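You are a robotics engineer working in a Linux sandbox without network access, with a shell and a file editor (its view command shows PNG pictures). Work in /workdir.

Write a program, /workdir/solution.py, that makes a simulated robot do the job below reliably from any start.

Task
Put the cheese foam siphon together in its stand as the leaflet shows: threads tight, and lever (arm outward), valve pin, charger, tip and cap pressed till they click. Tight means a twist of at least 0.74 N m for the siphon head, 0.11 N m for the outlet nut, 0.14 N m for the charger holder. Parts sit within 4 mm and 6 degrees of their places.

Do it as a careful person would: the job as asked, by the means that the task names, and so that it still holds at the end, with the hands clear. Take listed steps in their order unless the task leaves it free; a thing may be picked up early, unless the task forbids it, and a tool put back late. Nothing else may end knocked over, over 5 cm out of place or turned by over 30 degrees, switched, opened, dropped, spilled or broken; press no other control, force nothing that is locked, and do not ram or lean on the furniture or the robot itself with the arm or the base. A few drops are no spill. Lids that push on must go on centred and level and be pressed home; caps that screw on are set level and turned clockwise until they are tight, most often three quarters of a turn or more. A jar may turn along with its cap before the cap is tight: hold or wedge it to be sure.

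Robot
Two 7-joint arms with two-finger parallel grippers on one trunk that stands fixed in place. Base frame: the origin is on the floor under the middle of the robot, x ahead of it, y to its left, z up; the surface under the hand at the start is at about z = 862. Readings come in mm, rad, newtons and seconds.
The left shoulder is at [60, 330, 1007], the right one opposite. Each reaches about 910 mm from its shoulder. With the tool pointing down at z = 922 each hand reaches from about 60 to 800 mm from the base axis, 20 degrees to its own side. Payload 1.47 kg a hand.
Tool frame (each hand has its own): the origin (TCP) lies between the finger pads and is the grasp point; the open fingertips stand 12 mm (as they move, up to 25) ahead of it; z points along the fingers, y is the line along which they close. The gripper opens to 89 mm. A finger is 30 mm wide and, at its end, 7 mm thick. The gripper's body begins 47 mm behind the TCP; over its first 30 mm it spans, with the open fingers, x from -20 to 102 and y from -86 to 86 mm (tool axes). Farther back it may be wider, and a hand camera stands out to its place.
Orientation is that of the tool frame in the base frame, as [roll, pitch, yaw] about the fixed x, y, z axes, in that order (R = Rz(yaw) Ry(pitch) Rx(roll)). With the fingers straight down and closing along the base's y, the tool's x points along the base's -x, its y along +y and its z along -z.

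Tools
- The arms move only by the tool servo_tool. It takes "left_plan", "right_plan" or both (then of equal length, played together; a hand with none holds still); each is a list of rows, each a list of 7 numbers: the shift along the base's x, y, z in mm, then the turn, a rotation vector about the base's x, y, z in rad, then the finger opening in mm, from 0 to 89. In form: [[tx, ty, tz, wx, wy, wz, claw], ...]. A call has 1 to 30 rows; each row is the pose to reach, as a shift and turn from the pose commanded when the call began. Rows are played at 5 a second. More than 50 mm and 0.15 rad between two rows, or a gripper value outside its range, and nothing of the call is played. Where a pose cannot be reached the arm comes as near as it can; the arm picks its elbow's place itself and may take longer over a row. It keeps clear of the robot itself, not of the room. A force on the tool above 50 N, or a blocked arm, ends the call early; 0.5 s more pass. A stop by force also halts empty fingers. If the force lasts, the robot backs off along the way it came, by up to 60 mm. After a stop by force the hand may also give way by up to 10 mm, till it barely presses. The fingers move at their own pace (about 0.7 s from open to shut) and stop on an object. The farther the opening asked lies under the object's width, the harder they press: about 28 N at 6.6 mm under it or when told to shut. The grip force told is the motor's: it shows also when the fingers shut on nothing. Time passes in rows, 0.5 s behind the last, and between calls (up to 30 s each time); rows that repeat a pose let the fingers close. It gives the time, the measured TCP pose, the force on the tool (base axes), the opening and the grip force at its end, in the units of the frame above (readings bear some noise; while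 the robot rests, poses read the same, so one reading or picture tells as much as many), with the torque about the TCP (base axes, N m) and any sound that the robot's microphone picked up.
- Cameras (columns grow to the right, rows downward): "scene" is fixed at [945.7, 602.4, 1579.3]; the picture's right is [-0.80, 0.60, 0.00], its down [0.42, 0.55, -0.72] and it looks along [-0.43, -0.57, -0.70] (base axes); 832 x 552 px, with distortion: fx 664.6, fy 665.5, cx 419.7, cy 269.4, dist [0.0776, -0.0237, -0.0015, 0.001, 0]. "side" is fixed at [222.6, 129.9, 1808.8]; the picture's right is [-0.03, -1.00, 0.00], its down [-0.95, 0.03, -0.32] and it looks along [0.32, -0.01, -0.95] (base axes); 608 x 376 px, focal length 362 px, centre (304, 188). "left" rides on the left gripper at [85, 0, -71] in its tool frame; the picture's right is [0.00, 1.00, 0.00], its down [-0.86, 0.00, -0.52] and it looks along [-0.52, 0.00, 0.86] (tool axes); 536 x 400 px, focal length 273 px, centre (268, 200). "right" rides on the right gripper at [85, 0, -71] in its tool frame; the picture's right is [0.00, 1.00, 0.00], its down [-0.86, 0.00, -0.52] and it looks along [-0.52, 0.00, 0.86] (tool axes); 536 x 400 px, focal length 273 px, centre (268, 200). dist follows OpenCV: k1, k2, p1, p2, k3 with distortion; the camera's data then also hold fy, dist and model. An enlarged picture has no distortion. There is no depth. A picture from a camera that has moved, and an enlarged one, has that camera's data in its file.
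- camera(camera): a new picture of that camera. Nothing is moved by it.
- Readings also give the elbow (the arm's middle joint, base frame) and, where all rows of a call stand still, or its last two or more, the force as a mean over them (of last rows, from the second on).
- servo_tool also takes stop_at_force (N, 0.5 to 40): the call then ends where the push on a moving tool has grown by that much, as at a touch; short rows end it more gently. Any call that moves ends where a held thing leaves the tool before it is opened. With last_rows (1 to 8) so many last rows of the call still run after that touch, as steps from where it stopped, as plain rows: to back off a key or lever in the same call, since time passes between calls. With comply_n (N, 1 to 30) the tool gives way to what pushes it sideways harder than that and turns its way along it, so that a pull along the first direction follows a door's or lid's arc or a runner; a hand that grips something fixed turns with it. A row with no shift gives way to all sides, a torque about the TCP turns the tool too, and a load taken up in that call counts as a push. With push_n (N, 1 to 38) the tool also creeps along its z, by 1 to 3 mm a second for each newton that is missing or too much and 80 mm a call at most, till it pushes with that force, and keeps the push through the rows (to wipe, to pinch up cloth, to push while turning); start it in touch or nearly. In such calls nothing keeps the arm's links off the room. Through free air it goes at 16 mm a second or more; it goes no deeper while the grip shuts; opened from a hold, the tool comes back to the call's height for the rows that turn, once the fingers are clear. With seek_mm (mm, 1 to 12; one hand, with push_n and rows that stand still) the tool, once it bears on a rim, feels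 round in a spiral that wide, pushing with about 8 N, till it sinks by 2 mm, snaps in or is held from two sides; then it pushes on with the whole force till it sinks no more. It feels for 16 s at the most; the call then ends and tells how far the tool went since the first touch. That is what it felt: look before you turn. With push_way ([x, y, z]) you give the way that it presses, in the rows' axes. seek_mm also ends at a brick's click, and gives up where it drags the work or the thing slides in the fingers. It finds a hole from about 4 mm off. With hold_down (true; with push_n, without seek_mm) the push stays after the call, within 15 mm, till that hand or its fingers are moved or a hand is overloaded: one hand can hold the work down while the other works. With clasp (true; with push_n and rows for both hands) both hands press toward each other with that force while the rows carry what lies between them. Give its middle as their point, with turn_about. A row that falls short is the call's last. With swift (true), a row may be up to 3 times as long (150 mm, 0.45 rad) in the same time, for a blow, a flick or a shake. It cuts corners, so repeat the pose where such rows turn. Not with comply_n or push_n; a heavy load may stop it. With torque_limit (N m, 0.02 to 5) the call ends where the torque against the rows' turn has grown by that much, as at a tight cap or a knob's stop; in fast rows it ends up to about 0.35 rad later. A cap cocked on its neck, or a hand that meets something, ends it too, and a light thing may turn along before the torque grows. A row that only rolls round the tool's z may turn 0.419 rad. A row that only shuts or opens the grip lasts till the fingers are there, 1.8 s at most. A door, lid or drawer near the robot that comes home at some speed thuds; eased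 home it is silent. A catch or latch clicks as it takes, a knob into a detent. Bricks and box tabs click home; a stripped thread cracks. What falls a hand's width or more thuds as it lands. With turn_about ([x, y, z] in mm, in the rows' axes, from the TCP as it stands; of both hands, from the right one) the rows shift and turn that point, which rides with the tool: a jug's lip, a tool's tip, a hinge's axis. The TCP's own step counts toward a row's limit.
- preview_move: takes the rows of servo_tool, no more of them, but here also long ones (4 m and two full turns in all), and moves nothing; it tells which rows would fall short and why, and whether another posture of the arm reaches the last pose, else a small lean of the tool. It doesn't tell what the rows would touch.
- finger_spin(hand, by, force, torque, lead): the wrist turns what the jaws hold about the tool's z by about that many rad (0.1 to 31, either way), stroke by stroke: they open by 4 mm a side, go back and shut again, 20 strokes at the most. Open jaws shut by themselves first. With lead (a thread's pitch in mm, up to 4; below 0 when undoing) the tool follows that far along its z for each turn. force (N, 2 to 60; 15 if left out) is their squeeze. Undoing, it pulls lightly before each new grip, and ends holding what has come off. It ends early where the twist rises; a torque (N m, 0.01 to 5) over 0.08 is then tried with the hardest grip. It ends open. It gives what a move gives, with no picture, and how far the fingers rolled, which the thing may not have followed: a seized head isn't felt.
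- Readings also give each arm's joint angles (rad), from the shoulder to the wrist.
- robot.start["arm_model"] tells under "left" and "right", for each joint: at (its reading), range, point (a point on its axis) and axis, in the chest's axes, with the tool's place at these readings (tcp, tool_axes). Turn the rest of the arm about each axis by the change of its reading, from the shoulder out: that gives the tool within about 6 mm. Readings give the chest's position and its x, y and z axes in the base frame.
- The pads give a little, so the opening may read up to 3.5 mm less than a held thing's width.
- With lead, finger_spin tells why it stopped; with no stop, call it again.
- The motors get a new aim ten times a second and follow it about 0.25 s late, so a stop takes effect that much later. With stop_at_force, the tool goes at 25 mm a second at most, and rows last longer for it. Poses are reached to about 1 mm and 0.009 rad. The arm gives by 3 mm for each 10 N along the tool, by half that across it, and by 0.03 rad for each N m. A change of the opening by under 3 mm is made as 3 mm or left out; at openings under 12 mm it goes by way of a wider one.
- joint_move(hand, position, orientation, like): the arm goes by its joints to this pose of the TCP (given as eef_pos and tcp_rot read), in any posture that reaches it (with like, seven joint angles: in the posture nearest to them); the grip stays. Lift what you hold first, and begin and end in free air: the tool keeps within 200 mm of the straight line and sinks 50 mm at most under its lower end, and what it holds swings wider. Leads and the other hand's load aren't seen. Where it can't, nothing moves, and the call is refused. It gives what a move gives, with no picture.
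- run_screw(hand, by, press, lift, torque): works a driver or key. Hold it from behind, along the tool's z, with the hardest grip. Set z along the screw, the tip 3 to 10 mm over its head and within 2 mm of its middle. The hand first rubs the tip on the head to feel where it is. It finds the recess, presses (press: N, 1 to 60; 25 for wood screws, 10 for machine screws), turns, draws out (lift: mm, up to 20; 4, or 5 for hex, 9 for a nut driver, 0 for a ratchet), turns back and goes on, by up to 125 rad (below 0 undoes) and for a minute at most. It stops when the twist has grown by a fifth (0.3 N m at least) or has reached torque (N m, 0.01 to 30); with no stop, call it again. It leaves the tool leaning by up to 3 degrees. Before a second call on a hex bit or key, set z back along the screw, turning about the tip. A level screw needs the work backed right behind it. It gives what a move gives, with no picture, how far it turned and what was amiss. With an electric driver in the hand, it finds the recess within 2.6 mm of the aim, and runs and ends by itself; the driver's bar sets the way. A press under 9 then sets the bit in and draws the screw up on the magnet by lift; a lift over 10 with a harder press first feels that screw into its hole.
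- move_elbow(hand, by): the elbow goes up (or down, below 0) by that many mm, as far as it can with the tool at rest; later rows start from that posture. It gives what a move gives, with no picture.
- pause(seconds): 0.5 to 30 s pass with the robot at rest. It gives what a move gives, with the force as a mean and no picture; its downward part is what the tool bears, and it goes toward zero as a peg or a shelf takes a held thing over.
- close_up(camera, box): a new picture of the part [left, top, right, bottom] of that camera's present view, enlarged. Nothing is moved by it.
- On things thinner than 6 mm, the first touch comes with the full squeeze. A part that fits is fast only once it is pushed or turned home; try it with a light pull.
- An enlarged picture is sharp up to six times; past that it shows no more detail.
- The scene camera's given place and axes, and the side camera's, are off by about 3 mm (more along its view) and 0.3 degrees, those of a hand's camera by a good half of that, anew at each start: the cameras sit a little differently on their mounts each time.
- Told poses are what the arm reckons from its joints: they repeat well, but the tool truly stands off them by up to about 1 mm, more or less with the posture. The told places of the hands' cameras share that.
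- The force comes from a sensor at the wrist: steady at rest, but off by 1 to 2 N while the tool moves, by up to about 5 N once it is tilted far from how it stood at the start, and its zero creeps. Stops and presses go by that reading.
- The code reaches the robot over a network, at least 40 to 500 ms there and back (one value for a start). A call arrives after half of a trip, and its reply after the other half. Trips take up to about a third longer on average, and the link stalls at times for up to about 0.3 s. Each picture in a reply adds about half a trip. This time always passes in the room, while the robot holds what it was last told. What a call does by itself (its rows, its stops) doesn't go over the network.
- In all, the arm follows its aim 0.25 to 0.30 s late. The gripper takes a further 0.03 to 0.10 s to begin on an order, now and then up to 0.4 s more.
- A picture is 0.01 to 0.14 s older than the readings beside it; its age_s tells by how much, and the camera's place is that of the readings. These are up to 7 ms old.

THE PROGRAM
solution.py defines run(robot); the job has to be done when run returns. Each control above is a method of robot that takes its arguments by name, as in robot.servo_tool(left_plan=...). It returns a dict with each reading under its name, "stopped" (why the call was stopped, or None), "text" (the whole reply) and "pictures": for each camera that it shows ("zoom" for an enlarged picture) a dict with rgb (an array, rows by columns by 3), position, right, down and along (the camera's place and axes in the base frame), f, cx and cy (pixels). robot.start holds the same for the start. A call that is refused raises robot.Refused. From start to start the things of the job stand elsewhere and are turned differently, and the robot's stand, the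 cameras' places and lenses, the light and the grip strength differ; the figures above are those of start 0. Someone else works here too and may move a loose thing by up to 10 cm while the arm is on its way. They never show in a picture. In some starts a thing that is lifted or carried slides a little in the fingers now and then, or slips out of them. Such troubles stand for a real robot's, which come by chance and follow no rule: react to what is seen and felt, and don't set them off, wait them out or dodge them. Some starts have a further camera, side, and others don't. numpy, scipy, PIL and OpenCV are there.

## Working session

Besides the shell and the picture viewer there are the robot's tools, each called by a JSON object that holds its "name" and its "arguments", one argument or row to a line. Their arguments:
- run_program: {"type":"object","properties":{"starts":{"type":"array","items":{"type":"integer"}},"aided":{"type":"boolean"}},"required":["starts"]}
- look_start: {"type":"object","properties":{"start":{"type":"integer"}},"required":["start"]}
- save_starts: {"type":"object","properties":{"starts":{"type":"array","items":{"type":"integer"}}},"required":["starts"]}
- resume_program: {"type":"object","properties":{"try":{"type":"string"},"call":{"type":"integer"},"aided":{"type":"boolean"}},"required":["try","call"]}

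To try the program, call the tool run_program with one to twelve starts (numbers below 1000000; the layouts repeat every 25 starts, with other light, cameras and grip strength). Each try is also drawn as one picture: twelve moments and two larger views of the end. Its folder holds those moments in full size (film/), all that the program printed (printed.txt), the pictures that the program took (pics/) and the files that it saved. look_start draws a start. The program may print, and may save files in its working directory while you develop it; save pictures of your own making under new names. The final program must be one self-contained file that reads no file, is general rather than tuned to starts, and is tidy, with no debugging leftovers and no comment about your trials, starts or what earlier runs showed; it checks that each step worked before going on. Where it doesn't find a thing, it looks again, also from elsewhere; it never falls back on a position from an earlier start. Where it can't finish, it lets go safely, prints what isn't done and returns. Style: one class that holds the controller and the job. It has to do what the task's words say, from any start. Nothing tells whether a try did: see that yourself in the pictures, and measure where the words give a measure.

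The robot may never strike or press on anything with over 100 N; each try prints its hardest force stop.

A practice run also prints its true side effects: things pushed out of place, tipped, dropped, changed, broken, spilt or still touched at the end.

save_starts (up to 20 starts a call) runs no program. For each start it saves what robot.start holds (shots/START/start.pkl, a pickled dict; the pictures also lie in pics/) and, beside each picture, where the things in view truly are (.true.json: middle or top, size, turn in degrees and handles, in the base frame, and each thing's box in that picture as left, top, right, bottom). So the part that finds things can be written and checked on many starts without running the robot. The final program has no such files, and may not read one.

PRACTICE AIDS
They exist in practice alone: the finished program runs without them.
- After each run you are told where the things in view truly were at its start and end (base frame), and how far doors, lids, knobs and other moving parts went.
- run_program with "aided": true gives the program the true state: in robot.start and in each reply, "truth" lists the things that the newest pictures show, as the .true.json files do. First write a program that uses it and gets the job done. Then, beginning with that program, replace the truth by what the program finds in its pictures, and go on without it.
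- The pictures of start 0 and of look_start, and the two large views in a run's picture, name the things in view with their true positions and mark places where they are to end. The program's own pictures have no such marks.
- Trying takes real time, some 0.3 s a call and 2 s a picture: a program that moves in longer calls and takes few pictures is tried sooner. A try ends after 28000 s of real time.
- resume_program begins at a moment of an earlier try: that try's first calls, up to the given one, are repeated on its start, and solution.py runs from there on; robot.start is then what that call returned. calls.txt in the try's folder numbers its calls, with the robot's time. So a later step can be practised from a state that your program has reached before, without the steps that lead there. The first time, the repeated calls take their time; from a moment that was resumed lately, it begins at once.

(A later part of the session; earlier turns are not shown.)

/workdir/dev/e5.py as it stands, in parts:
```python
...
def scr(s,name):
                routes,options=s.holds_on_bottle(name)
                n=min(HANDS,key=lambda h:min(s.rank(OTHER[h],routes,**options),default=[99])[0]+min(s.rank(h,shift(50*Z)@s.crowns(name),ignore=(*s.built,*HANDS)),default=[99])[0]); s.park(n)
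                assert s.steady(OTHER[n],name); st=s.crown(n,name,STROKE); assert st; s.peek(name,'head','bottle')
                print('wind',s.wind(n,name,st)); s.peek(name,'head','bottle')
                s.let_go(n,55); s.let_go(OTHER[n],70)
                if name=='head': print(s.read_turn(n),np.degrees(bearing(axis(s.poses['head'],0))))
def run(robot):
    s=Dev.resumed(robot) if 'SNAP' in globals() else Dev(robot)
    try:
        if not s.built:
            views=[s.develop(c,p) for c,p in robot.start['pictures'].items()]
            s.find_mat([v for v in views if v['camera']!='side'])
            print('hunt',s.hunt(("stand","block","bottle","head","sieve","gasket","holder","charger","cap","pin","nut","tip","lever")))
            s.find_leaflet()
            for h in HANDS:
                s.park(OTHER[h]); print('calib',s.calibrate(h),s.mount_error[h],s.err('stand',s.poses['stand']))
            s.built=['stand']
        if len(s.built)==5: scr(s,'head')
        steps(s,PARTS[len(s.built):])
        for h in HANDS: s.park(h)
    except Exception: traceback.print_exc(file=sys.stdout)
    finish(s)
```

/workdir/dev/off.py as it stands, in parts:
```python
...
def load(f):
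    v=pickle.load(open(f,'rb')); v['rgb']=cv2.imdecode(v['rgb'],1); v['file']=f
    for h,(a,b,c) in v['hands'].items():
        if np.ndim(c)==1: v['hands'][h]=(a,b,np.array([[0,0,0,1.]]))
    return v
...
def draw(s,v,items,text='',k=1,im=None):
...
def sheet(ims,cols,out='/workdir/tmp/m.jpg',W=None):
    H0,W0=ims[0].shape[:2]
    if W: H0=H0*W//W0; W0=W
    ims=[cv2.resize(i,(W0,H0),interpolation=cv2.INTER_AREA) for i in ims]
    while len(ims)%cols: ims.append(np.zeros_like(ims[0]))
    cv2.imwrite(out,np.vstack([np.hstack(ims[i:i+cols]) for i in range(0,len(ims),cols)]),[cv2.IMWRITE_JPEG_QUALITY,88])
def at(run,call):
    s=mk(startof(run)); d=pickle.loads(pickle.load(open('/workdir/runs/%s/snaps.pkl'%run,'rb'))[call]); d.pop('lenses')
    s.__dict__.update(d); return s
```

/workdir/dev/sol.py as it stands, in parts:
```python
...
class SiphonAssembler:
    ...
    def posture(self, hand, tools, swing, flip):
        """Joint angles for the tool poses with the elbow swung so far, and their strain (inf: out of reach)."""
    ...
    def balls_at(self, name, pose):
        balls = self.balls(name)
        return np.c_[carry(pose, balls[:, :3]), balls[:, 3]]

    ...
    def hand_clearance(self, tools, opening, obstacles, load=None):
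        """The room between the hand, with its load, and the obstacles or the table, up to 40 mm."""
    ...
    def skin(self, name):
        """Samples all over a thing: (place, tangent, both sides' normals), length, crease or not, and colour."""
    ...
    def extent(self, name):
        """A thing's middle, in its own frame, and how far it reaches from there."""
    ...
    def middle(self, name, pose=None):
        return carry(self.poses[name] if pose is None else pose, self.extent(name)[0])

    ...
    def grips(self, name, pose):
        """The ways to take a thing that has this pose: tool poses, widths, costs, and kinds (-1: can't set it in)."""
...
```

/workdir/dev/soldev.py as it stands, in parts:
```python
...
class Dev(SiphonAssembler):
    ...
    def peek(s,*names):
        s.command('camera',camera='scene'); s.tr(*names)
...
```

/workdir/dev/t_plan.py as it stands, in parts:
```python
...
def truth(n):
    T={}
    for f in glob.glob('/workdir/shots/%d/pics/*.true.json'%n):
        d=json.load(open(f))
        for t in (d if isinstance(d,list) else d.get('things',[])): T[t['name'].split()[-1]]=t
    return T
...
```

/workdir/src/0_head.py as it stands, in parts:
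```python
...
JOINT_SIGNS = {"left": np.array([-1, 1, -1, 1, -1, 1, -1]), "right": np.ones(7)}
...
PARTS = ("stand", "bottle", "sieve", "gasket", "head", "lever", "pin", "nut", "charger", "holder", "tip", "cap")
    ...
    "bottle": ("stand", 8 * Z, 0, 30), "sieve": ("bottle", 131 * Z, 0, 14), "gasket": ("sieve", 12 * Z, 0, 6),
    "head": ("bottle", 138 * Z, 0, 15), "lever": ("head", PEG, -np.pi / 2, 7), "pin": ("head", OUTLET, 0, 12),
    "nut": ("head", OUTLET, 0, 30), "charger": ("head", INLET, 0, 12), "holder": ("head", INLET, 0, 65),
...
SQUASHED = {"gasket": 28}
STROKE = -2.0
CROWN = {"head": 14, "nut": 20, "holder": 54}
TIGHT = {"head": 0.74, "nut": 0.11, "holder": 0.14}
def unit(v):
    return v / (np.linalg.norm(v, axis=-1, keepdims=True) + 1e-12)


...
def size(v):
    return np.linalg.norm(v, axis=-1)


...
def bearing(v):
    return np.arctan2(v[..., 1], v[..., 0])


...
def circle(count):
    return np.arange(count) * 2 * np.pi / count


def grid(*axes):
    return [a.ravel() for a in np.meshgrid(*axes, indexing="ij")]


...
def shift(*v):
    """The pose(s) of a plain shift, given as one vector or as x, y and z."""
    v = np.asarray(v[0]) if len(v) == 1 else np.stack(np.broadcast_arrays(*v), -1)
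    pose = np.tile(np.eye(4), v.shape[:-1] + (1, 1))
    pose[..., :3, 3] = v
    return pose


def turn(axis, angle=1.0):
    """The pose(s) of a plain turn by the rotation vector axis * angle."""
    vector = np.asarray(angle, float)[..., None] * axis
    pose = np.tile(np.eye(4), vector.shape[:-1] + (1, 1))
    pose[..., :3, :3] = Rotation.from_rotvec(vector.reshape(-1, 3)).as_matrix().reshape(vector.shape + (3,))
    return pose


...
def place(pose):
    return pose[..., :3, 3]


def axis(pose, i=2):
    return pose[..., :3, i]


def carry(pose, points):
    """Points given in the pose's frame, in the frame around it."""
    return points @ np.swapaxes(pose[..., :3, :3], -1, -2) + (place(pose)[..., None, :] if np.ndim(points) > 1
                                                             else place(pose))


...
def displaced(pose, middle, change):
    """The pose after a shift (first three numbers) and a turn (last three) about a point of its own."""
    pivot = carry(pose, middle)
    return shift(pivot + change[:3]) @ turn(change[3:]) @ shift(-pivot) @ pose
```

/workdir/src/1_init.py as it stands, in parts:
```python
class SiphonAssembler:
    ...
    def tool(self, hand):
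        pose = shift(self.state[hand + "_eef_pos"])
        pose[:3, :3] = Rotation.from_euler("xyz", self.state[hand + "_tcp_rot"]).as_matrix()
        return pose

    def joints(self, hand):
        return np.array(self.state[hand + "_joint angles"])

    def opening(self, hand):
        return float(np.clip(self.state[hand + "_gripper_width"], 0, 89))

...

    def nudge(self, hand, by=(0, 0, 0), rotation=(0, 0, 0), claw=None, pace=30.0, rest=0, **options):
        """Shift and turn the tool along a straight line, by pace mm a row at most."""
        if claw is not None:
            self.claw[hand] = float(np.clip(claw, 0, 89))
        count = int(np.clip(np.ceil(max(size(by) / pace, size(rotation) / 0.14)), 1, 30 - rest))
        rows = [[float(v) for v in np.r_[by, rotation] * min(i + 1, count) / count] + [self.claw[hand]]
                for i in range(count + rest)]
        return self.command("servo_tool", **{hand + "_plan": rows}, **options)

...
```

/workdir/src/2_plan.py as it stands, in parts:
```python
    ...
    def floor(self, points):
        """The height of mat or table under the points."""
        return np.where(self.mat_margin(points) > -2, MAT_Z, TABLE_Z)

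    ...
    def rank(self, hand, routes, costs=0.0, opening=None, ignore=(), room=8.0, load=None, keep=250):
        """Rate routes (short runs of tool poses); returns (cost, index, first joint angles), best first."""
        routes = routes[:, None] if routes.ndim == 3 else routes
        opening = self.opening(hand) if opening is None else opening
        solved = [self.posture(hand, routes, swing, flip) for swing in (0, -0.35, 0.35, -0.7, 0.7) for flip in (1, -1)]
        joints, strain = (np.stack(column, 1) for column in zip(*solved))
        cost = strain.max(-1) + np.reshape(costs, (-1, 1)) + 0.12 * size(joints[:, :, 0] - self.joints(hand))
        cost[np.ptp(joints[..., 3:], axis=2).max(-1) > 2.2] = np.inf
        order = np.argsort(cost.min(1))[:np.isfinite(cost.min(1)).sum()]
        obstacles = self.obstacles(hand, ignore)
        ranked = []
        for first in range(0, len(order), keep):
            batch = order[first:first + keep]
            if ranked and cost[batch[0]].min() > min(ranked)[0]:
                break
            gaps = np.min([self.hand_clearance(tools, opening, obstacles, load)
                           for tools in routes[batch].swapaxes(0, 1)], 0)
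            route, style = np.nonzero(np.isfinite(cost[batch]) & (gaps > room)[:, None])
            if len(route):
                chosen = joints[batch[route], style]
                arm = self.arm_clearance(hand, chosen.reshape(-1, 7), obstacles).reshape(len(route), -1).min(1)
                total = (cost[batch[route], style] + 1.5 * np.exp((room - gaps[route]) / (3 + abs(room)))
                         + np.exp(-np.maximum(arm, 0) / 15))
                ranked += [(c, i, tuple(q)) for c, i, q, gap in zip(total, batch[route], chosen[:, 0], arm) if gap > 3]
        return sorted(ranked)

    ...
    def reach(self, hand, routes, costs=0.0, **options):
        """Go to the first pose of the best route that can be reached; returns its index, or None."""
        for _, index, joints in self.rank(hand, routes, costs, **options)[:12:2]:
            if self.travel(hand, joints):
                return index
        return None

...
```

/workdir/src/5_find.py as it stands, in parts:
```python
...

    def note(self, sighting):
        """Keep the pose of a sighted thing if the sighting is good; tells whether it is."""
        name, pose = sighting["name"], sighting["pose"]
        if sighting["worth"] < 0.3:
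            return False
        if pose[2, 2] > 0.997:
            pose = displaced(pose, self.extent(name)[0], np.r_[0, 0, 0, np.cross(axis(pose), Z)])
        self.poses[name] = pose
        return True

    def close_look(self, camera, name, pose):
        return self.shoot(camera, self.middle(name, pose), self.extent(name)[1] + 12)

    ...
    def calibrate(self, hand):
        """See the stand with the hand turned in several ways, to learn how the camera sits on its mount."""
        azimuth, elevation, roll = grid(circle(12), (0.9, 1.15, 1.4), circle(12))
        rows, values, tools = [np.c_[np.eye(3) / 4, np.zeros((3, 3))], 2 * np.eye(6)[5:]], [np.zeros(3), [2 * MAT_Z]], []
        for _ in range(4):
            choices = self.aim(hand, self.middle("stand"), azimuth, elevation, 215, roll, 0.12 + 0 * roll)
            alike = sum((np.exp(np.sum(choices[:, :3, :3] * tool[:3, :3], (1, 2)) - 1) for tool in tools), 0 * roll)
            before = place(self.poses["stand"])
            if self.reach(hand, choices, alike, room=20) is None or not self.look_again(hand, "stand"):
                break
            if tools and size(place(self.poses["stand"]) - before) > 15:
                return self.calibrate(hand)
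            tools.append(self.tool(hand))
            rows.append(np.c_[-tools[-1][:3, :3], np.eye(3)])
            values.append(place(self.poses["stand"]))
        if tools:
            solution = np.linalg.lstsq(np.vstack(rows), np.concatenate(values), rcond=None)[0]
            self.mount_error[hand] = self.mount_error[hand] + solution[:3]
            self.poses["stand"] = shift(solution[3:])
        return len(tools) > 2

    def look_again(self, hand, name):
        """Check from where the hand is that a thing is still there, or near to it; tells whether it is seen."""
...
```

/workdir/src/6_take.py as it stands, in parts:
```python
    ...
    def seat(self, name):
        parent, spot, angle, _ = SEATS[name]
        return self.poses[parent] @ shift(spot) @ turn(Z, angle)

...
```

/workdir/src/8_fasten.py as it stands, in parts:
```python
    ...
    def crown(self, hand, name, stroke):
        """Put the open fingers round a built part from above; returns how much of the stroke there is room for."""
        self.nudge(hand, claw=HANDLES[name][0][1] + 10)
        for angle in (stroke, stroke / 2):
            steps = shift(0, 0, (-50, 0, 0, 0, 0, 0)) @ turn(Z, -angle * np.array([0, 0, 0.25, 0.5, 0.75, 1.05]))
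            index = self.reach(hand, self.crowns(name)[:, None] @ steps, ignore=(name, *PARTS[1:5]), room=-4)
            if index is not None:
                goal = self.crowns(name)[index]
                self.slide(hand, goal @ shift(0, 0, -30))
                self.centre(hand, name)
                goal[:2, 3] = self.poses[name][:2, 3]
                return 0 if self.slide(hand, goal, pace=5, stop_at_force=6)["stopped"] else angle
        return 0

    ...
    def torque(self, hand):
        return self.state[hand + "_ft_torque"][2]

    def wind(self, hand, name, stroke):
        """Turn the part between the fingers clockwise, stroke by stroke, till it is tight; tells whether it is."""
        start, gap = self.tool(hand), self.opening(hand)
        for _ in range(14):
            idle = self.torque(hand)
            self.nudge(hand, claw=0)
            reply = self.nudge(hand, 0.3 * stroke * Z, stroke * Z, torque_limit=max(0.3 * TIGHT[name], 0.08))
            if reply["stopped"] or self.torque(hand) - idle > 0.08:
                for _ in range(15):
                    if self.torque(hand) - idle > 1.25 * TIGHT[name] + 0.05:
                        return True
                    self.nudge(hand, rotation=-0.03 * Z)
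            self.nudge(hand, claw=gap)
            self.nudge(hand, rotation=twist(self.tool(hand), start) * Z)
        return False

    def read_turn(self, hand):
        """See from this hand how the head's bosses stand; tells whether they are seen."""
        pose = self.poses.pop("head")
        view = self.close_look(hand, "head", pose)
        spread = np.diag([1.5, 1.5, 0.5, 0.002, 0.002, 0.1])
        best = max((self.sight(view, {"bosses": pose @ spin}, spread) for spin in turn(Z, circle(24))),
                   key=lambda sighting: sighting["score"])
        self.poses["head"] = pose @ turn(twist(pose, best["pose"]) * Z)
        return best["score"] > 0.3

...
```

```bash
cd /workdir && grep -v '^ *$' runs/013_start12/printed.txt | grep -v ' jm \| c68 ' | tr -s ' ' | cut -c1-260 | sed -n '4,75p'
```

```text
 truth head [466.0, -16.0, 1032.0] yaw 120.0 tilt 0 [1010.0, 1054.0]
 truth head [466.0, -16.0, 1032.0] yaw 120.0 tilt 0 [1010.0, 1054.0]
 truth bottle [466.0, -16.0, 943.0] yaw 9.0 tilt 0 [870.0, 1015.0]
#221 t286 wind<scr l 0,0,0 r0.00 c0 -> 466.1,-16,1043.9 F -0.2,-0.2,2.4 M -0.1,-0.14,-0.06 w58 g28 (6s)
#222 t290 wind<scr l 0,0,-0.6 r2.00 c0 torq=0.22 -> 465.4,-16.5,1043.1 F 0.7,-2.3,2.7 M 0,0.22,0.06 w58 g28 (15s)
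#225 t296 wind<scr l 0,0,0 r0.00 c0 -> 465.4,-15.9,1043 F -1.3,0.2,2.7 M -0.13,-0.06,-0.04 w57.6 g28 (6s)
#226 t300 wind<scr l 0,0,-0.6 r2.00 c0 torq=0.22 -> 465.4,-16.2,1042.2 F -0.3,-1.6,1.4 M -0.12,0.12,0.03 w57.6 g28 (15s)
#229 t306 wind<scr l 0,0,0 r0.00 c0 -> 465.5,-16.2,1042.4 F -1.5,0.9,3.7 M -0.08,0.02,-0.06 w57.6 g28 (6s)
#230 t310 wind<scr l 0,0,-0.6 r2.00 c0 torq=0.22 -> 465.6,-15.9,1041.4 F 0.6,-2.7,0.3 M 0.04,-0.13,0.06 w57.6 g28 (17s)
#233 t316 wind<scr l 0,0,0 r0.00 c0 -> 465.8,-15.8,1041.5 F -1,1,3.5 M 0.01,0.11,-0.01 w57.6 g28 (6s)
#234 t320 wind<scr l 0,0,-0.6 r2.00 c0 torq=0.22 -> 465.7,-16,1040.9 F -0.5,-3.2,0.1 M 0.11,0.18,0.05 w57.6 g28 (14s)
#237 t326 wind<scr l 0,0,0 r0.00 c0 -> 465.7,-15.9,1040.6 F 0.9,-1.5,-0.1 M 0.12,0.09,0.05 w57.2 g28 (5s)
#238 t330 wind<scr l 0,0,-0.6 r2.00 c0 torq=0.22 -> 465.6,-15.8,1039.6 F -0.7,-2.3,0.1 M 0.05,0.28,0.05 w57.2 g28 (14s)
#241 t336 wind<scr l 0,0,0 r0.00 c0 -> 466,-15.6,1040.4 F -1.2,0.8,3 M -0.06,-0.14,-0.05 w58 g28 (6s)
#242 t340 wind<scr l 0,0,-0.6 r2.00 c0 torq=0.22 -> 465.3,-16.3,1039.9 F -0.2,-2.8,0.7 M -0.11,-0.04,0.06 w58 g28 (15s)
#245 t346 wind<scr l 0,0,0 r0.00 c0 -> 466,-15.7,1039.4 F -1,0.3,0 M -0.28,-0.33,-0.03 w58 g28 (6s)
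#246 t350 wind<scr l 0,0,-0.6 r2.00 c0 torq=0.22 -> 465.4,-16.5,1038.3 F -0.6,-2,0.1 M -0.16,0.04,0.03 w58 g28 (15s)
#249 t357 wind<scr l 0,0,0 r0.00 c0 -> 465.6,-15.7,1038.9 F 0.2,-0.2,0.7 M 0.23,0.2,0.04 w57.6 g28 (7s)
#250 t360 wind<scr l 0,0,-0.6 r2.00 c0 torq=0.22 -> 465.7,-16.1,1038 F -0.6,0.1,0 M 0.02,-0.09,-0.26 w56.8 g27 (13s) stopped in row 15 (left hand): the torque grew by the amount asked; the commanded pose is now the measured one
#251 t361 wind<scr l 0,0,0 r0.03 c0 -> 465.5,-15.9,1038 F -1.4,0.5,0.2 M 0.02,0,0.23 w56.8 g26 (2s)
#252 t362 wind<scr l 0,0,0 r0.03 c0 -> 465.4,-15.9,1038 F -1.5,0.3,-0.1 M -0.04,-0.1,0.39 w56.8 g27 (2s)
#253 t363 wind<scr l 0,0,0 r0.03 c0 -> 465.4,-15.8,1038 F -1,0.1,-0.1 M -0.02,-0.01,0.43 w56.8 g27 (2s)
#254 t363 wind<scr l 0,0,0 r0.03 c0 -> 465.4,-16.1,1038 F -1,-0.4,0.4 M -0.04,-0.02,0.51 w56.8 g26 (2s)
#255 t364 wind<scr l 0,0,0 r0.03 c0 -> 465.3,-16.2,1038 F -1.3,-0.3,0.6 M 0.02,0.07,0.7 w56.8 g26 (2s)
#256 t365 wind<scr l 0,0,0 r0.03 c0 -> 465.3,-16.2,1038 F -1.2,-0.3,0.1 M -0.04,-0.04,0.83 w56.8 g26 (2s)
#257 t366 wind<scr l 0,0,0 r0.03 c0 -> 465,-16.6,1038.4 F -1.3,0.1,0.4 M -0.12,0.03,0.47 w56.8 g26 (2s)
#258 t367 wind<scr l 0,0,0 r0.03 c0 -> 465,-16.7,1038.4 F -1.2,-0.4,0 M 0.02,-0.11,0.48 w56.8 g26 (2s)
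#259 t368 wind<scr l 0,0,0 r0.03 c0 -> 465,-16.7,1038.4 F -1,-0.3,-0.1 M -0.1,-0.12,0.44 w56.8 g26 (2s)
#260 t369 wind<scr l 0,0,0 r0.03 c0 -> 464.9,-16.5,1038.4 F -1.6,0.3,-0.1 M -0.03,-0.07,0.67 w56.8 g26 (2s)
#261 t370 wind<scr l 0,0,0 r0.03 c0 -> 465.1,-16.5,1038.5 F -2.4,0.9,0.4 M -0.07,-0.05,0.5 w56.8 g26 (2s)
#262 t370 wind<scr l 0,0,0 r0.03 c0 -> 465.2,-16.4,1038.5 F -2.2,0.5,0.1 M -0.03,-0.03,0.45 w56.8 g26 (2s)
#263 t371 wind<scr l 0,0,0 r0.03 c0 -> 465.1,-16.2,1038.5 F -1.6,0.4,-0.3 M -0.1,-0.11,0.45 w56.8 g26 (2s)
#264 t372 wind<scr l 0,0,0 r0.03 c0 -> 465.3,-16.3,1038.5 F -2.2,0.2,0.1 M -0.02,0,0.77 w56.8 g26 (2s)
#265 t373 wind<scr l 0,0,0 r0.03 c0 -> 465.1,-16.3,1038.5 F -2.1,-0.3,0.4 M -0.01,0.04,0.93 w56.8 g26 (2s)
#268 t380 wind<scr l 0,0,0 r0.00 c0 -> 465.4,-15.9,1038.4 F -2.2,2.6,0 M -0.15,-0.28,-0.11 w57.6 g27 (3s)
#269 t380 wind<scr l 0,0,-0.6 r2.00 c0 torq=0.22 -> 465.3,-15.4,1038.4 F -0.1,2.5,0.2 M -0.02,-0.1,-0.49 w57.2 g27 (2s) stopped in row 2 (left hand): the torque grew by the amount asked; the commanded pose is now the measured one
#270 t381 wind<scr l 0,0,0 r0.03 c0 -> 465.4,-15.7,1038.4 F 0.2,1,1 M 0.06,0.21,-0.16 w57.2 g26 (2s)
#271 t382 wind<scr l 0,0,0 r0.03 c0 -> 465.3,-15.8,1038.4 F -0.5,-0.4,0 M -0.18,-0.24,0.3 w57.2 g27 (2s)
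#272 t383 wind<scr l 0,0,0 r0.03 c0 -> 465.4,-15.9,1038.4 F -0.7,-0.8,0.1 M -0.04,-0.05,0.69 w57.2 g27 (2s)
#273 t384 wind<scr l 0,0,0 r0.03 c0 -> 466,-15.6,1038.4 F 0.3,-0.9,-0.1 M -0.1,-0.05,0.77 w57.2 g27 (2s)
#274 t385 wind<scr l 0,0,0 r0.03 c0 -> 465.9,-15.4,1038.5 F 1.7,-1.7,0 M -0.2,-0.32,0.87 w56.8 g27 (2s)
#275 t386 wind<scr l 0,0,0 r0.03 c0 -> 465.5,-15.7,1038.6 F 2.3,0.7,0 M -0.01,-0.17,1 w56.8 g27 (4s)
wind True
 truth head [464.0, -16.0, 1025.0] yaw -81.0 tilt 0 [1003.0, 1047.0]
 truth head [464.0, -16.0, 1025.0] yaw -81.0 tilt 0 [1003.0, 1047.0]
 truth bottle [464.0, -16.0, 943.0] yaw -8.0 tilt 0 [870.0, 1015.0]
#279 t391 let_go<scr r 0,0,0 r0.00 c71 -> 458.3,-12.1,952.5 F 0.2,0.2,0.2 M -0.01,0.03,-0.03 w71.2 g0 (1s)
#280 t392 let_go<scr r -60,36.1,0 r0.00 c71 -> 398.4,24.1,952.9 F 0,0.1,0.1 M 0,0.03,0.01 w71.2 g0 (1s)
False -84.65493671183613
===== lever
Traceback (most recent call last):
 File "solution.py", line 1568, in run
 steps(s,PARTS[len(s.built):])
 ~~~~~^^^^^^^^^^^^^^^^^^^^^^^^
 File "solution.py", line 1533, in steps
 a=s.best_turn(h,inverse(s.grips(name,s.poses[name])[0][i])@s.poses[name]); print('turn',a)
 File "solution.py", line 1412, in best_turn
 routes, options = self.ways_in("lever", within)
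 ~~~~~~~~~~~~^^^^^^^^^^^^^^^^^
 File "solution.py", line 1114, in ways_in
 routes = shift(0, 0, (SEATS[name][3] + 40, 0)) @ (shift(place(seat)) @ spins @ inverse(within))[:, None]
 ~~~~~~~~~~~~~~~~~~~~~~~~~~~^~~~~~~~~~~~~~~~~
ValueError: operands could not be broadcast together with remapped shapes [original->remapped]: (24,4,4)->(24,newaxis,newaxis) (1,2160,4,4)->(1,2160,newaxis,newaxis) and requested shape (4,4)
real 386 s, in calls 382 s, pictures 75
```

```bash
cd /workdir && grep -h 'seen' runs/012_start12/printed.txt | head -15 | cut -c1-130; cat > tmp/q.py <<'E'
import sys,re; sys.path.insert(0,'dev')
from off import *
s=at('013_start12',280)
P=s.poses['lever']; print(P, carry(P,s.skin('lever')[0][:,0])[:,2].min())
T,w,c,k=s.grips('lever',P); print(np.isfinite(c).sum())
E
python3 tmp/q.py
```

```text
   seen stand v7 worth 0.62 score 0.62 shown 1.00 [464.9 -15.1 879.7] err [-1.1  0.9 -1.3] tilt 0/0
   seen block v8 worth 0.48 score 0.48 shown 1.00 [ 511.  -226.4  874. ] err [ 0.   1.6 -4.3] tilt 0/0
   seen bottle v13 worth 0.57 score 0.57 shown 1.00 [790.4 115.5 932.3] err [-2.6  0.5 -1.8] tilt 0/0
   seen head v14 worth 0.60 score 0.60 shown 1.00 [657.8  53.8 881.7] err [-1.2  1.8 -2.2] tilt 0/0
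   seen sieve v15 worth 0.85 score 0.85 shown 1.00 [556.7  61.2 868.9] err [-1.3  2.2 -2.1] tilt 0/0
   seen gasket v16 worth 0.75 score 0.75 shown 1.00 [718.8 197.  864.4] err [-1.2  0.  -2.6] tilt 0/0
   seen holder v17 worth 0.75 score 0.75 shown 1.00 [ 355.3 -111.5  871.9] err [-0.7  2.5 -3.1] tilt 90/90
   seen charger v18 worth 0.75 score 0.75 shown 1.00 [617.5 -52.7 871.7] err [-3.1  1.1  0.7] tilt 88/90
   seen cap v19 worth 0.72 score 0.72 shown 1.00 [ 419.  -215.   859.8] err [ -2.    1.  -11.2] tilt 0/0
   seen pin v20 worth 0.51 score 0.51 shown 1.00 [ 625.1 -134.2  865.3] err [-0.9  1.8 -0.7] tilt 91/90
   seen nut v21 worth 0.62 score 0.62 shown 1.00 [721.7 -44.2 872.4] err [-1.3  0.8 -0.6] tilt 90/90
   seen tip v22 worth 0.52 score 0.52 shown 1.00 [ 521.3 -104.4  869.2] err [-0.7  2.6 -1.8] tilt 83/90
   seen lever v23 worth 0.58 score 0.66 shown 1.00 [ 670.3 -197.4  864.3] err [-0.5 -1.7 -3.7] tilt 93/93
   seen leaflet v25 worth 0.57 score 0.57 shown 0.97 [ 719.9 -311.5  981.8] err [-29.4  26.8  -0.4] tilt 37/0
   seen stand v26 worth 0.61 score 0.61 shown 1.00 [465.  -16.9 877.8] err [-1.  -0.9 -3.2] tilt 0/0
[[   0.49   -0.01   -0.87  660.85]
 [   0.86   -0.14    0.49 -205.67]
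 [  -0.13   -0.99   -0.06  865.53]
 [   0.      0.      0.      1.  ]] 858.0229297528622
0
```

```bash
cd /workdir
python3 - <<'E'
p='src/5_find.py'; s=open(p).read()
i=s.index('    def note(self'); j=s.index('    def close_look')
s=s[:i]+'''    def settled(self, name, pose, eye):
        """The pose, laid level and onto the mat or table where it is nearly so."""
        up = pose[2, :3]
        rests = [(-0.135, np.sign(up[1]), -0.045)] if name == "lever" else [up * Z, up * (X + Y)]
        for rest in unit(np.array(rests)):
            if rest @ up > 0.988:
                pose = displaced(pose, self.extent(name)[0], np.r_[0, 0, 0, np.cross(pose[:3, :3] @ rest, Z)])
        points = carry(pose, self.skin(name)[0][:, 0])
        ray = self.middle(name, pose) - eye
        gap = points[:, 2].min() - self.floor(self.middle(name, pose))
        way = Z + 8 * unit(ray)[2] * unit(ray)
        return shift(-gap * way / way[2]) @ pose if gap < 1 + size(ray) / 70 else pose

    def note(self, sighting):
        """Keep the pose of a sighted thing if the sighting is good; returns it if so."""
        if sighting["worth"] < 0.3:
            return None
        name = sighting["name"]
        self.poses[name] = self.settled(name, sighting["pose"], place(sighting["view"]["pose"]))
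        return sighting

'''+s[j:]
s=s.replace('''            if self.reach(hand, choices, alike, room=20) is None or not self.look_again(hand, "stand"):
''','''            sighting = self.reach(hand, choices, alike, room=20) is not None and self.look_again(hand, "stand")
            if not sighting:
''').replace('values.append(place(self.poses["stand"]))','values.append(place(sighting["pose"]))')
open(p,'w').write(s)
p='src/0_head.py'; s=open(p).read()
s=s.replace('"head": ("bottle", 138 * Z, 0, 15)','"head": ("bottle", 133 * Z, 0, 19)')
s=s.replace('STROKE = -2.0','STROKE = -3.6')
open(p,'w').write(s)
p='src/2_plan.py'; s=open(p).read()
s=s.replace("cost[np.ptp(joints[..., 3:], axis=2).max(-1) > 2.2] = np.inf","cost[abs(np.diff(joints[..., 3:], axis=2)).max((2, 3), initial=0) > 1.3] = np.inf")
open(p,'w').write(s)
p='src/8_fasten.py'; s=open(p).read()
s=s.replace('for angle in (stroke, stroke / 2):','for angle in (stroke, stroke / 2, stroke / 4):').replace('shift(0, 0, (-50, 0, 0, 0, 0, 0)) @ turn(Z, -angle * np.array([0, 0, 0.25, 0.5, 0.75, 1.05]))','np.r_[shift(0, 0, [-50]), turn(Z, np.linspace(0, -1.05 * angle, 9))]')
i=s.index('    def wind'); j=s.index('    def read_turn')
s=s[:i]+'''    def roll(self, hand, angle, **options):
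        """Roll the downward tool round its own z; the angle counts as seen from above."""
        return self.nudge(hand, rotation=-angle * axis(self.tool(hand)), **{"swing": 0.4, **options})

    def wind(self, hand, name, stroke):
        """Turn the part between the fingers clockwise, stroke by stroke, till it is tight; tells whether it is."""
        start, gap = self.joints(hand)[6], self.opening(hand)
        for _ in range(int(25 / -stroke)):
            idle = self.torque(hand)
            self.nudge(hand, claw=0)
            reply = self.roll(hand, stroke, by=0.35 * stroke * Z, swing=0.14, torque_limit=max(0.3 * TIGHT[name], 0.08))
            if reply["stopped"] or self.torque(hand) - idle > 0.08:
                for _ in range(15):
                    if self.torque(hand) - idle > 1.25 * TIGHT[name] + 0.05:
                        return True
                    self.roll(hand, -0.03)
            self.nudge(hand, claw=gap)
            self.roll(hand, (self.joints(hand)[6] - start) * JOINT_SIGNS[hand][6])
        return False

'''+s[j:]
open(p,'w').write(s)
p='src/1_init.py'; s=open(p).read()
s=s.replace('pace=30.0, rest=0,','pace=30.0, swing=0.14, rest=0,').replace('size(rotation) / 0.14)','size(rotation) / swing)').replace('by pace mm a row at most','by pace mm and swing rad a row at most')
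open(p,'w').write(s)
p='dev/e5.py'; s=open(p).read()
s=s.replace("        if len(s.built)==5: scr(s,'head')\n","""        if len(s.built)==5:
            s.poses['head'][2,3]=s.seat('head')[2,3]; print(s.read_turn('left'),np.degrees(bearing(axis(s.poses['head'],0)))); s.peek('head')
            for n in PARTS[5:]: s.poses[n]=s.settled(n,s.poses[n],place(s.poses[n])+380*Z)
            for a in (1,-1): s.roll('left',a)
""")
open(p,'w').write(s)
E
dev/mk e5 013_start12 280; tail -2 runs/013_start12/calls.txt
```

```text
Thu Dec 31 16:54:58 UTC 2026
280 392.5 s servo_tool
281 392.6 s close_up
```

```bash
cd /workdir && python3 - <<'E'
p='src/8_fasten.py'; s=open(p).read()
s=s.replace('rotation=-angle * axis(self.tool(hand))','rotation=angle * Z')
open(p,'w').write(s)
p='dev/e5.py'; s=open(p).read()
s=s.replace("            for a in (1,-1): s.roll('left',a)\n","""            for tilt in (0,0.02,0.04,0.08):
                try:
                    for a in (.8,-.8): s.nudge('left',rotation=a*unit(Z+tilt*X),swing=.4)
                except robot.Refused:
                    if tilt<0.03: s.roll=lambda h,a,**o: s.nudge(h,rotation=a*Z,**o)
                    break
""")
open(p,'w').write(s)
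E
dev/mk e5 013_start12 280
```

```text
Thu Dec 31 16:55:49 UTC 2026
```

{"name": "resume_program", "arguments": {
  "try": "013_start12",
  "call": 280,
  "aided": true
}}

```text
start 12: the program ran to its end; ended at 393 s after 0 calls; force stops 0; side effects: none; picture: runs/014_start12/film.png
truly, at the start (base frame, mm): siphon stand middle [466.0, -16.0, 881.0], turned 128.0 degrees; siphon bottle middle [793.0, 115.0, 934.0], turned 70.0 degrees; neck sieve middle [558.0, 59.0, 871.0], turned 176.0 degrees; head gasket middle [720.0, 197.0, 867.0], turned 120.0 degrees; siphon head middle [659.0, 52.0, 884.0], turned 132.0 degrees; siphon lever middle [672.0, -196.0, 868.0], turned -99.0 degrees; brass valve pin middle [626.0, -136.0, 866.0], turned 138.0 degrees; outlet nut middle [723.0, -45.0, 873.0], turned 27.0 degrees; gas charger middle [620.0, -53.0, 871.0], turned -55.0 degrees; charger holder middle [356.0, -114.0, 875.0], turned 53.0 degrees; foam tip middle [522.0, -107.0, 871.0], turned -4.0 degrees; tip cap middle [421.0, -216.0, 871.0], turned -58.0 degrees; small drying block middle [511.0, -228.0, 878.0], turned -135.0 degrees
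truly, at the end (base frame, mm): siphon stand middle [466.0, -16.0, 881.0], turned 128.0 degrees; siphon bottle middle [464.0, -15.0, 942.0], turned -6.0 degrees; siphon head middle [464.0, -15.0, 1025.0], turned -80.0 degrees; siphon lever middle [672.0, -196.0, 868.0], turned -99.0 degrees; brass valve pin middle [626.0, -136.0, 866.0], turned 138.0 degrees; outlet nut middle [723.0, -45.0, 873.0], turned 27.0 degrees; gas charger middle [620.0, -53.0, 871.0], turned -55.0 degrees; charger holder middle [356.0, -114.0, 875.0], turned 53.0 degrees; foam tip middle [522.0, -107.0, 871.0], turned -4.0 degrees; tip cap middle [421.0, -216.0, 871.0], turned -58.0 degrees; small drying block middle [511.0, -228.0, 878.0], turned -135.0 degrees
d'],0)))); s.peek('head')
    ~~~~~~~^^^^^^^^
KeyError: 'head'
real 0 s, in calls 0 s, pictures 74
```

```bash
cd /workdir && cat > dev/log <<'E'
#!/bin/bash
# log RUN [from] [to]: condensed log
sed -n "/${2:-.}/,/${3:-^real}/p" /workdir/runs/$1/printed.txt | grep -v '^ *$' | grep -v ' jm .*\] *$' | grep -v ' pick<.*s) *$\|observe<gather [lr] 0,0,0' | tr -s ' ' | sed 's/stopped in row/STOP/; s/ (\(left\|right\) hand)//; s/the torque grew by the amount asked; the commanded pose is now the measured one/torque/; s/<steps//; s/<scr//' | cut -c1-${W:-250}
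E
chmod +x dev/log; dev/log 014_start12 | head -90
```

```text
Traceback (most recent call last):
 File "solution.py", line 1584, in run
 s.poses['head'][2,3]=s.seat('head')[2,3]; print(s.read_turn('left'),np.degrees(bearing(axis(s.poses['head'],0)))); s.peek('head')
 ~~~~~~~^^^^^^^^
KeyError: 'head'
real 0 s, in calls 0 s, pictures 74
```

```bash
cd /workdir && sed -i "s/^            s.poses\['head'\]\[2,3\]=/            s.calls=280; s.poses['head'][2,3]=/" dev/e5.py && dev/mk e5 013_start12 279
```

```text
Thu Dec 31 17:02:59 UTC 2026
```

{"name": "resume_program", "arguments": {
  "try": "013_start12",
  "call": 280,
  "aided": true
}}

```text
start 12: the program ran to its end; ended at 403 s after 10 calls; force stops 0; side effects: none; picture: runs/015_start12/film.png
truly, at the start (base frame, mm): siphon stand middle [466.0, -16.0, 881.0], turned 128.0 degrees; siphon bottle middle [793.0, 115.0, 934.0], turned 70.0 degrees; neck sieve middle [558.0, 59.0, 871.0], turned 176.0 degrees; head gasket middle [720.0, 197.0, 867.0], turned 120.0 degrees; siphon head middle [659.0, 52.0, 884.0], turned 132.0 degrees; siphon lever middle [672.0, -196.0, 868.0], turned -99.0 degrees; brass valve pin middle [626.0, -136.0, 866.0], turned 138.0 degrees; outlet nut middle [723.0, -45.0, 873.0], turned 27.0 degrees; gas charger middle [620.0, -53.0, 871.0], turned -55.0 degrees; charger holder middle [356.0, -114.0, 875.0], turned 53.0 degrees; foam tip middle [522.0, -107.0, 871.0], turned -4.0 degrees; tip cap middle [421.0, -216.0, 871.0], turned -58.0 degrees; small drying block middle [511.0, -228.0, 878.0], turned -135.0 degrees
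truly, at the end (base frame, mm): siphon stand middle [466.0, -16.0, 881.0], turned 128.0 degrees; siphon bottle middle [464.0, -15.0, 942.0], turned -6.0 degrees; siphon head middle [464.0, -15.0, 1025.0], turned -80.0 degrees; siphon lever middle [672.0, -196.0, 868.0], turned -99.0 degrees; brass valve pin middle [626.0, -136.0, 866.0], turned 138.0 degrees; outlet nut middle [723.0, -45.0, 873.0], turned 27.0 degrees; gas charger middle [620.0, -53.0, 871.0], turned -55.0 degrees; charger holder middle [356.0, -114.0, 875.0], turned 53.0 degrees; foam tip middle [522.0, -107.0, 871.0], turned -4.0 degrees; tip cap middle [421.0, -216.0, 871.0], turned -58.0 degrees; small drying block middle [511.0, -228.0, 878.0], turned -135.0 degrees
160,4,4)->(1,2160,newaxis,newaxis)  and requested shape (4,4)
real 11 s, in calls 9 s, pictures 75
```

```bash
cd /workdir && dev/log 015_start12 | head -64
```

```text
True -79.74352428779666
 truth head [464.0, -15.0, 1025.0] yaw -80.0 tilt 0 [1003.0, 1047.0]
#283 t395 run<<module> l 0,0,0 r0.80 c68 -> 464.7,-15.4,1092.9 F -0.3,0.1,0 M -0.01,-0.04,0.02 w67.2 g0 (1s)
#284 t396 run<<module> l 0,0,0 r0.80 c68 -> 464.8,-15.3,1094 F -0.4,0.3,0.1 M -0.04,-0.04,0.01 w67.2 g0 (1s)
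#285 t398 run<<module> l 0,0,0 r0.80 c68 -> 464.7,-16.1,1093.1 F -0.3,0.2,0 M -0.02,-0.04,0 w67.2 g0 (1s)
#286 t399 run<<module> l 0,0,0 r0.80 c68 -> 464.8,-15.4,1093.9 F -0.7,0,-0.1 M 0,-0.07,0.02 w67.2 g0 (1s)
#287 t400 run<<module> l 0,0,0 r0.80 c68 -> 465,-15.4,1093.6 F -0.3,0.2,0 M -0.02,-0.03,0.01 w67.2 g0 (1s)
#288 t401 run<<module> l 0,0,0 r0.80 c68 -> 464.7,-16,1092.9 F -0.3,0,-0.1 M 0.01,-0.04,0.02 w67.2 g0 (1s)
#289 t402 run<<module> l 0,0,0 r0.80 c68 -> 465.2,-16.1,1092.8 F -0.1,0.4,0 M -0.05,0.01,0.01 w67.2 g0 (1s)
#290 t403 run<<module> l 0,0,0 r0.80 c68 -> 464.3,-16,1093.3 F -0.5,0.1,-0.1 M -0.02,-0.04,0 w67.2 g0 (1s)
===== lever
Traceback (most recent call last):
 File "solution.py", line 1592, in run
 steps(s,PARTS[len(s.built):])
 ~~~~~^^^^^^^^^^^^^^^^^^^^^^^^
 File "solution.py", line 1549, in steps
 a=s.best_turn(h,inverse(s.grips(name,s.poses[name])[0][i])@s.poses[name]); print('turn',a)
 File "solution.py", line 1428, in best_turn
 routes, options = self.ways_in("lever", within)
 ~~~~~~~~~~~~^^^^^^^^^^^^^^^^^
 File "solution.py", line 1126, in ways_in
 routes = shift(0, 0, (SEATS[name][3] + 40, 0)) @ (shift(place(seat)) @ spins @ inverse(within))[:, None]
 ~~~~~~~~~~~~~~~~~~~~~~~~~~~^~~~~~~~~~~~~~~~~
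ValueError: operands could not be broadcast together with remapped shapes [original->remapped]: (24,4,4)->(24,newaxis,newaxis) (1,2160,4,4)->(1,2160,newaxis,newaxis) and requested shape (4,4)
real 11 s, in calls 9 s, pictures 75
```

```bash
cd /workdir && cat > tmp/q.py <<'E'
import sys,re; sys.path.insert(0,'dev')
from off import *
s=at('015_start12',290)
P=s.poses['lever']; print(P, carry(P,s.skin('lever')[0][:,0])[:,2].min())
T,w,c,k=s.grips('lever',P); i=np.flatnonzero(np.isfinite(c)); G=np.column_stack(grid(np.arange(-7, 8), (-1, 0, 1), (1, 0.6), circle(24)))
for j in i:
    print(G[j],round(c[j],2),axis(T[j]),{n:round(float(g),0) for n in s.poses if n!='lever' for g in s.hand_clearance(T[j][None],24,s.balls_at(n,s.poses[n])) if g<8},min(s.posture('right',T[j][None],0,f)[1][0] for f in(1,-1)))
E
python3 tmp/q.py
```

```text
[[   0.49   -0.03   -0.87  660.79]
 [   0.86   -0.14    0.49 -205.74]
 [  -0.13   -0.99   -0.04  869.4 ]
 [   0.      0.      0.      1.  ]] 862.0
[-7.   -1.    1.    1.57] 0.83 [-0.28 -0.09 -0.96] {'stand': 8.0, 'block': 8.0, 'holder': 8.0, 'charger': 8.0, 'cap': 8.0, 'pin': 8.0, 'nut': 8.0, 'tip': 8.0, 'leaflet': -9.0, 'bottle': 8.0, 'sieve': 8.0, 'gasket': 8.0, 'head': 8.0} inf
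[-7.   -1.    1.    4.71] 0.65 [-0.23  0.18  0.96] {'stand': -191.0, 'block': -191.0, 'holder': -191.0, 'charger': -191.0, 'cap': -191.0, 'pin': -191.0, 'nut': -191.0, 'tip': -191.0, 'leaflet': -191.0, 'bottle': -191.0, 'sieve': -191.0, 'gasket': -191.0, 'head': -191.0} inf
[-7.   -1.    0.6   1.57] 1.56 [-0.28 -0.09 -0.96] {'leaflet': -8.0} inf
[-7.   -1.    0.6   4.71] 1.45 [-0.23  0.18  0.96] {'stand': -193.0, 'block': -193.0, 'holder': -193.0, 'charger': -193.0, 'cap': -193.0, 'pin': -193.0, 'nut': -193.0, 'tip': -193.0, 'leaflet': -193.0, 'bottle': -193.0, 'sieve': -193.0, 'gasket': -193.0, 'head': -193.0} inf
[-6.   -1.    1.    1.57] 1.17 [-0.03 -0.14 -0.99] {'stand': 8.0, 'block': 8.0, 'holder': 8.0, 'charger': 8.0, 'cap': 8.0, 'pin': 8.0, 'nut': 8.0, 'tip': 8.0, 'leaflet': -6.0, 'bottle': 8.0, 'sieve': 8.0, 'gasket': 8.0, 'head': 8.0} 0.6080080826497833
[-6.   -1.    1.    4.71] 0.15 [0.03 0.14 0.99] {'stand': -189.0, 'block': -189.0, 'holder': -189.0, 'charger': -189.0, 'cap': -189.0, 'pin': -189.0, 'nut': -189.0, 'tip': -189.0, 'leaflet': -189.0, 'bottle': -189.0, 'sieve': -189.0, 'gasket': -189.0, 'head': -189.0} inf
[-6.   -1.    0.6   4.71] 0.95 [0.03 0.14 0.99] {'stand': -191.0, 'block': -191.0, 'holder': -191.0, 'charger': -191.0, 'cap': -191.0, 'pin': -191.0, 'nut': -191.0, 'tip': -191.0, 'leaflet': -191.0, 'bottle': -191.0, 'sieve': -191.0, 'gasket': -191.0, 'head': -191.0} inf
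[-5.   -1.    1.    4.71] 0.65 [0.28 0.09 0.96] {'stand': -196.0, 'block': -196.0, 'holder': -196.0, 'charger': -196.0, 'cap': -196.0, 'pin': -196.0, 'nut': -196.0, 'tip': -196.0, 'leaflet': -196.0, 'bottle': -196.0, 'sieve': -196.0, 'gasket': -196.0, 'head': -196.0} inf
[-5.   -1.    0.6   4.71] 1.45 [0.28 0.09 0.96] {'stand': -198.0, 'block': -198.0, 'holder': -198.0, 'charger': -198.0, 'cap': -198.0, 'pin': -198.0, 'nut': -198.0, 'tip': -198.0, 'leaflet': -198.0, 'bottle': -198.0, 'sieve': -198.0, 'gasket': -198.0, 'head': -198.0} inf
[5.   1.   1.   1.57] 0.65 [0.28 0.09 0.96] {'stand': -196.0, 'block': -196.0, 'holder': -196.0, 'charger': -196.0, 'cap': -196.0, 'pin': -196.0, 'nut': -196.0, 'tip': -196.0, 'leaflet': -196.0, 'bottle': -196.0, 'sieve': -196.0, 'gasket': -196.0, 'head': -196.0} inf
[5.   1.   0.6  1.57] 1.45 [0.28 0.09 0.96] {'stand': -198.0, 'block': -198.0, 'holder': -198.0, 'charger': -198.0, 'cap': -198.0, 'pin': -198.0, 'nut': -198.0, 'tip': -198.0, 'leaflet': -198.0, 'bottle': -198.0, 'sieve': -198.0, 'gasket': -198.0, 'head': -198.0} inf
[6.   1.   1.   1.57] 0.15 [0.03 0.14 0.99] {'stand': -189.0, 'block': -189.0, 'holder': -189.0, 'charger': -189.0, 'cap': -189.0, 'pin': -189.0, 'nut': -189.0, 'tip': -189.0, 'leaflet': -189.0, 'bottle': -189.0, 'sieve': -189.0, 'gasket': -189.0, 'head': -189.0} inf
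[6.   1.   1.   4.71] 1.17 [-0.03 -0.14 -0.99] {'stand': 8.0, 'block': 8.0, 'holder': 8.0, 'charger': 8.0, 'cap': 8.0, 'pin': 8.0, 'nut': 8.0, 'tip': 8.0, 'leaflet': -12.0, 'bottle': 8.0, 'sieve': 8.0, 'gasket': 8.0, 'head': 8.0} 0.19221747450745624
[6.   1.   0.6  1.57] 0.95 [0.03 0.14 0.99] {'stand': -191.0, 'block': -191.0, 'holder': -191.0, 'charger': -191.0, 'cap': -191.0, 'pin': -191.0, 'nut': -191.0, 'tip': -191.0, 'leaflet': -191.0, 'bottle': -191.0, 'sieve': -191.0, 'gasket': -191.0, 'head': -191.0} inf
[7.   1.   1.   1.57] 0.65 [-0.23  0.18  0.96] {'stand': -191.0, 'block': -191.0, 'holder': -191.0, 'charger': -191.0, 'cap': -191.0, 'pin': -191.0, 'nut': -191.0, 'tip': -191.0, 'leaflet': -191.0, 'bottle': -191.0, 'sieve': -191.0, 'gasket': -191.0, 'head': -191.0} inf
[7.   1.   1.   4.71] 0.83 [-0.28 -0.09 -0.96] {'stand': 8.0, 'block': 8.0, 'holder': 8.0, 'charger': 8.0, 'cap': 8.0, 'pin': 8.0, 'nut': 8.0, 'tip': 8.0, 'leaflet': -17.0, 'bottle': 8.0, 'sieve': 8.0, 'gasket': 8.0, 'head': 8.0} inf
[7.   1.   0.6  1.57] 1.45 [-0.23  0.18  0.96] {'stand': -193.0, 'block': -193.0, 'holder': -193.0, 'charger': -193.0, 'cap': -193.0, 'pin': -193.0, 'nut': -193.0, 'tip': -193.0, 'leaflet': -193.0, 'bottle': -193.0, 'sieve': -193.0, 'gasket': -193.0, 'head': -193.0} inf
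[7.   1.   0.6  4.71] 1.56 [-0.28 -0.09 -0.96] {'leaflet': -17.0} inf
```

```bash
cd /workdir && cat > tmp/q.py <<'E'
import sys,re; sys.path.insert(0,'dev')
from off import *
s=at('015_start12',290)
ims=[]
for p in('v023','v024','v025','v001'):
    v=load(glob.glob('runs/012_start12/%s*'%p)[0]); ims.append(draw(s,v,[(n,s.poses[n],(0,0,255)) for n in('lever','leaflet')],p+v['camera']))
sheet(ims,2,W=640)
E
python3 tmp/q.py
```

```text
(no output)
```

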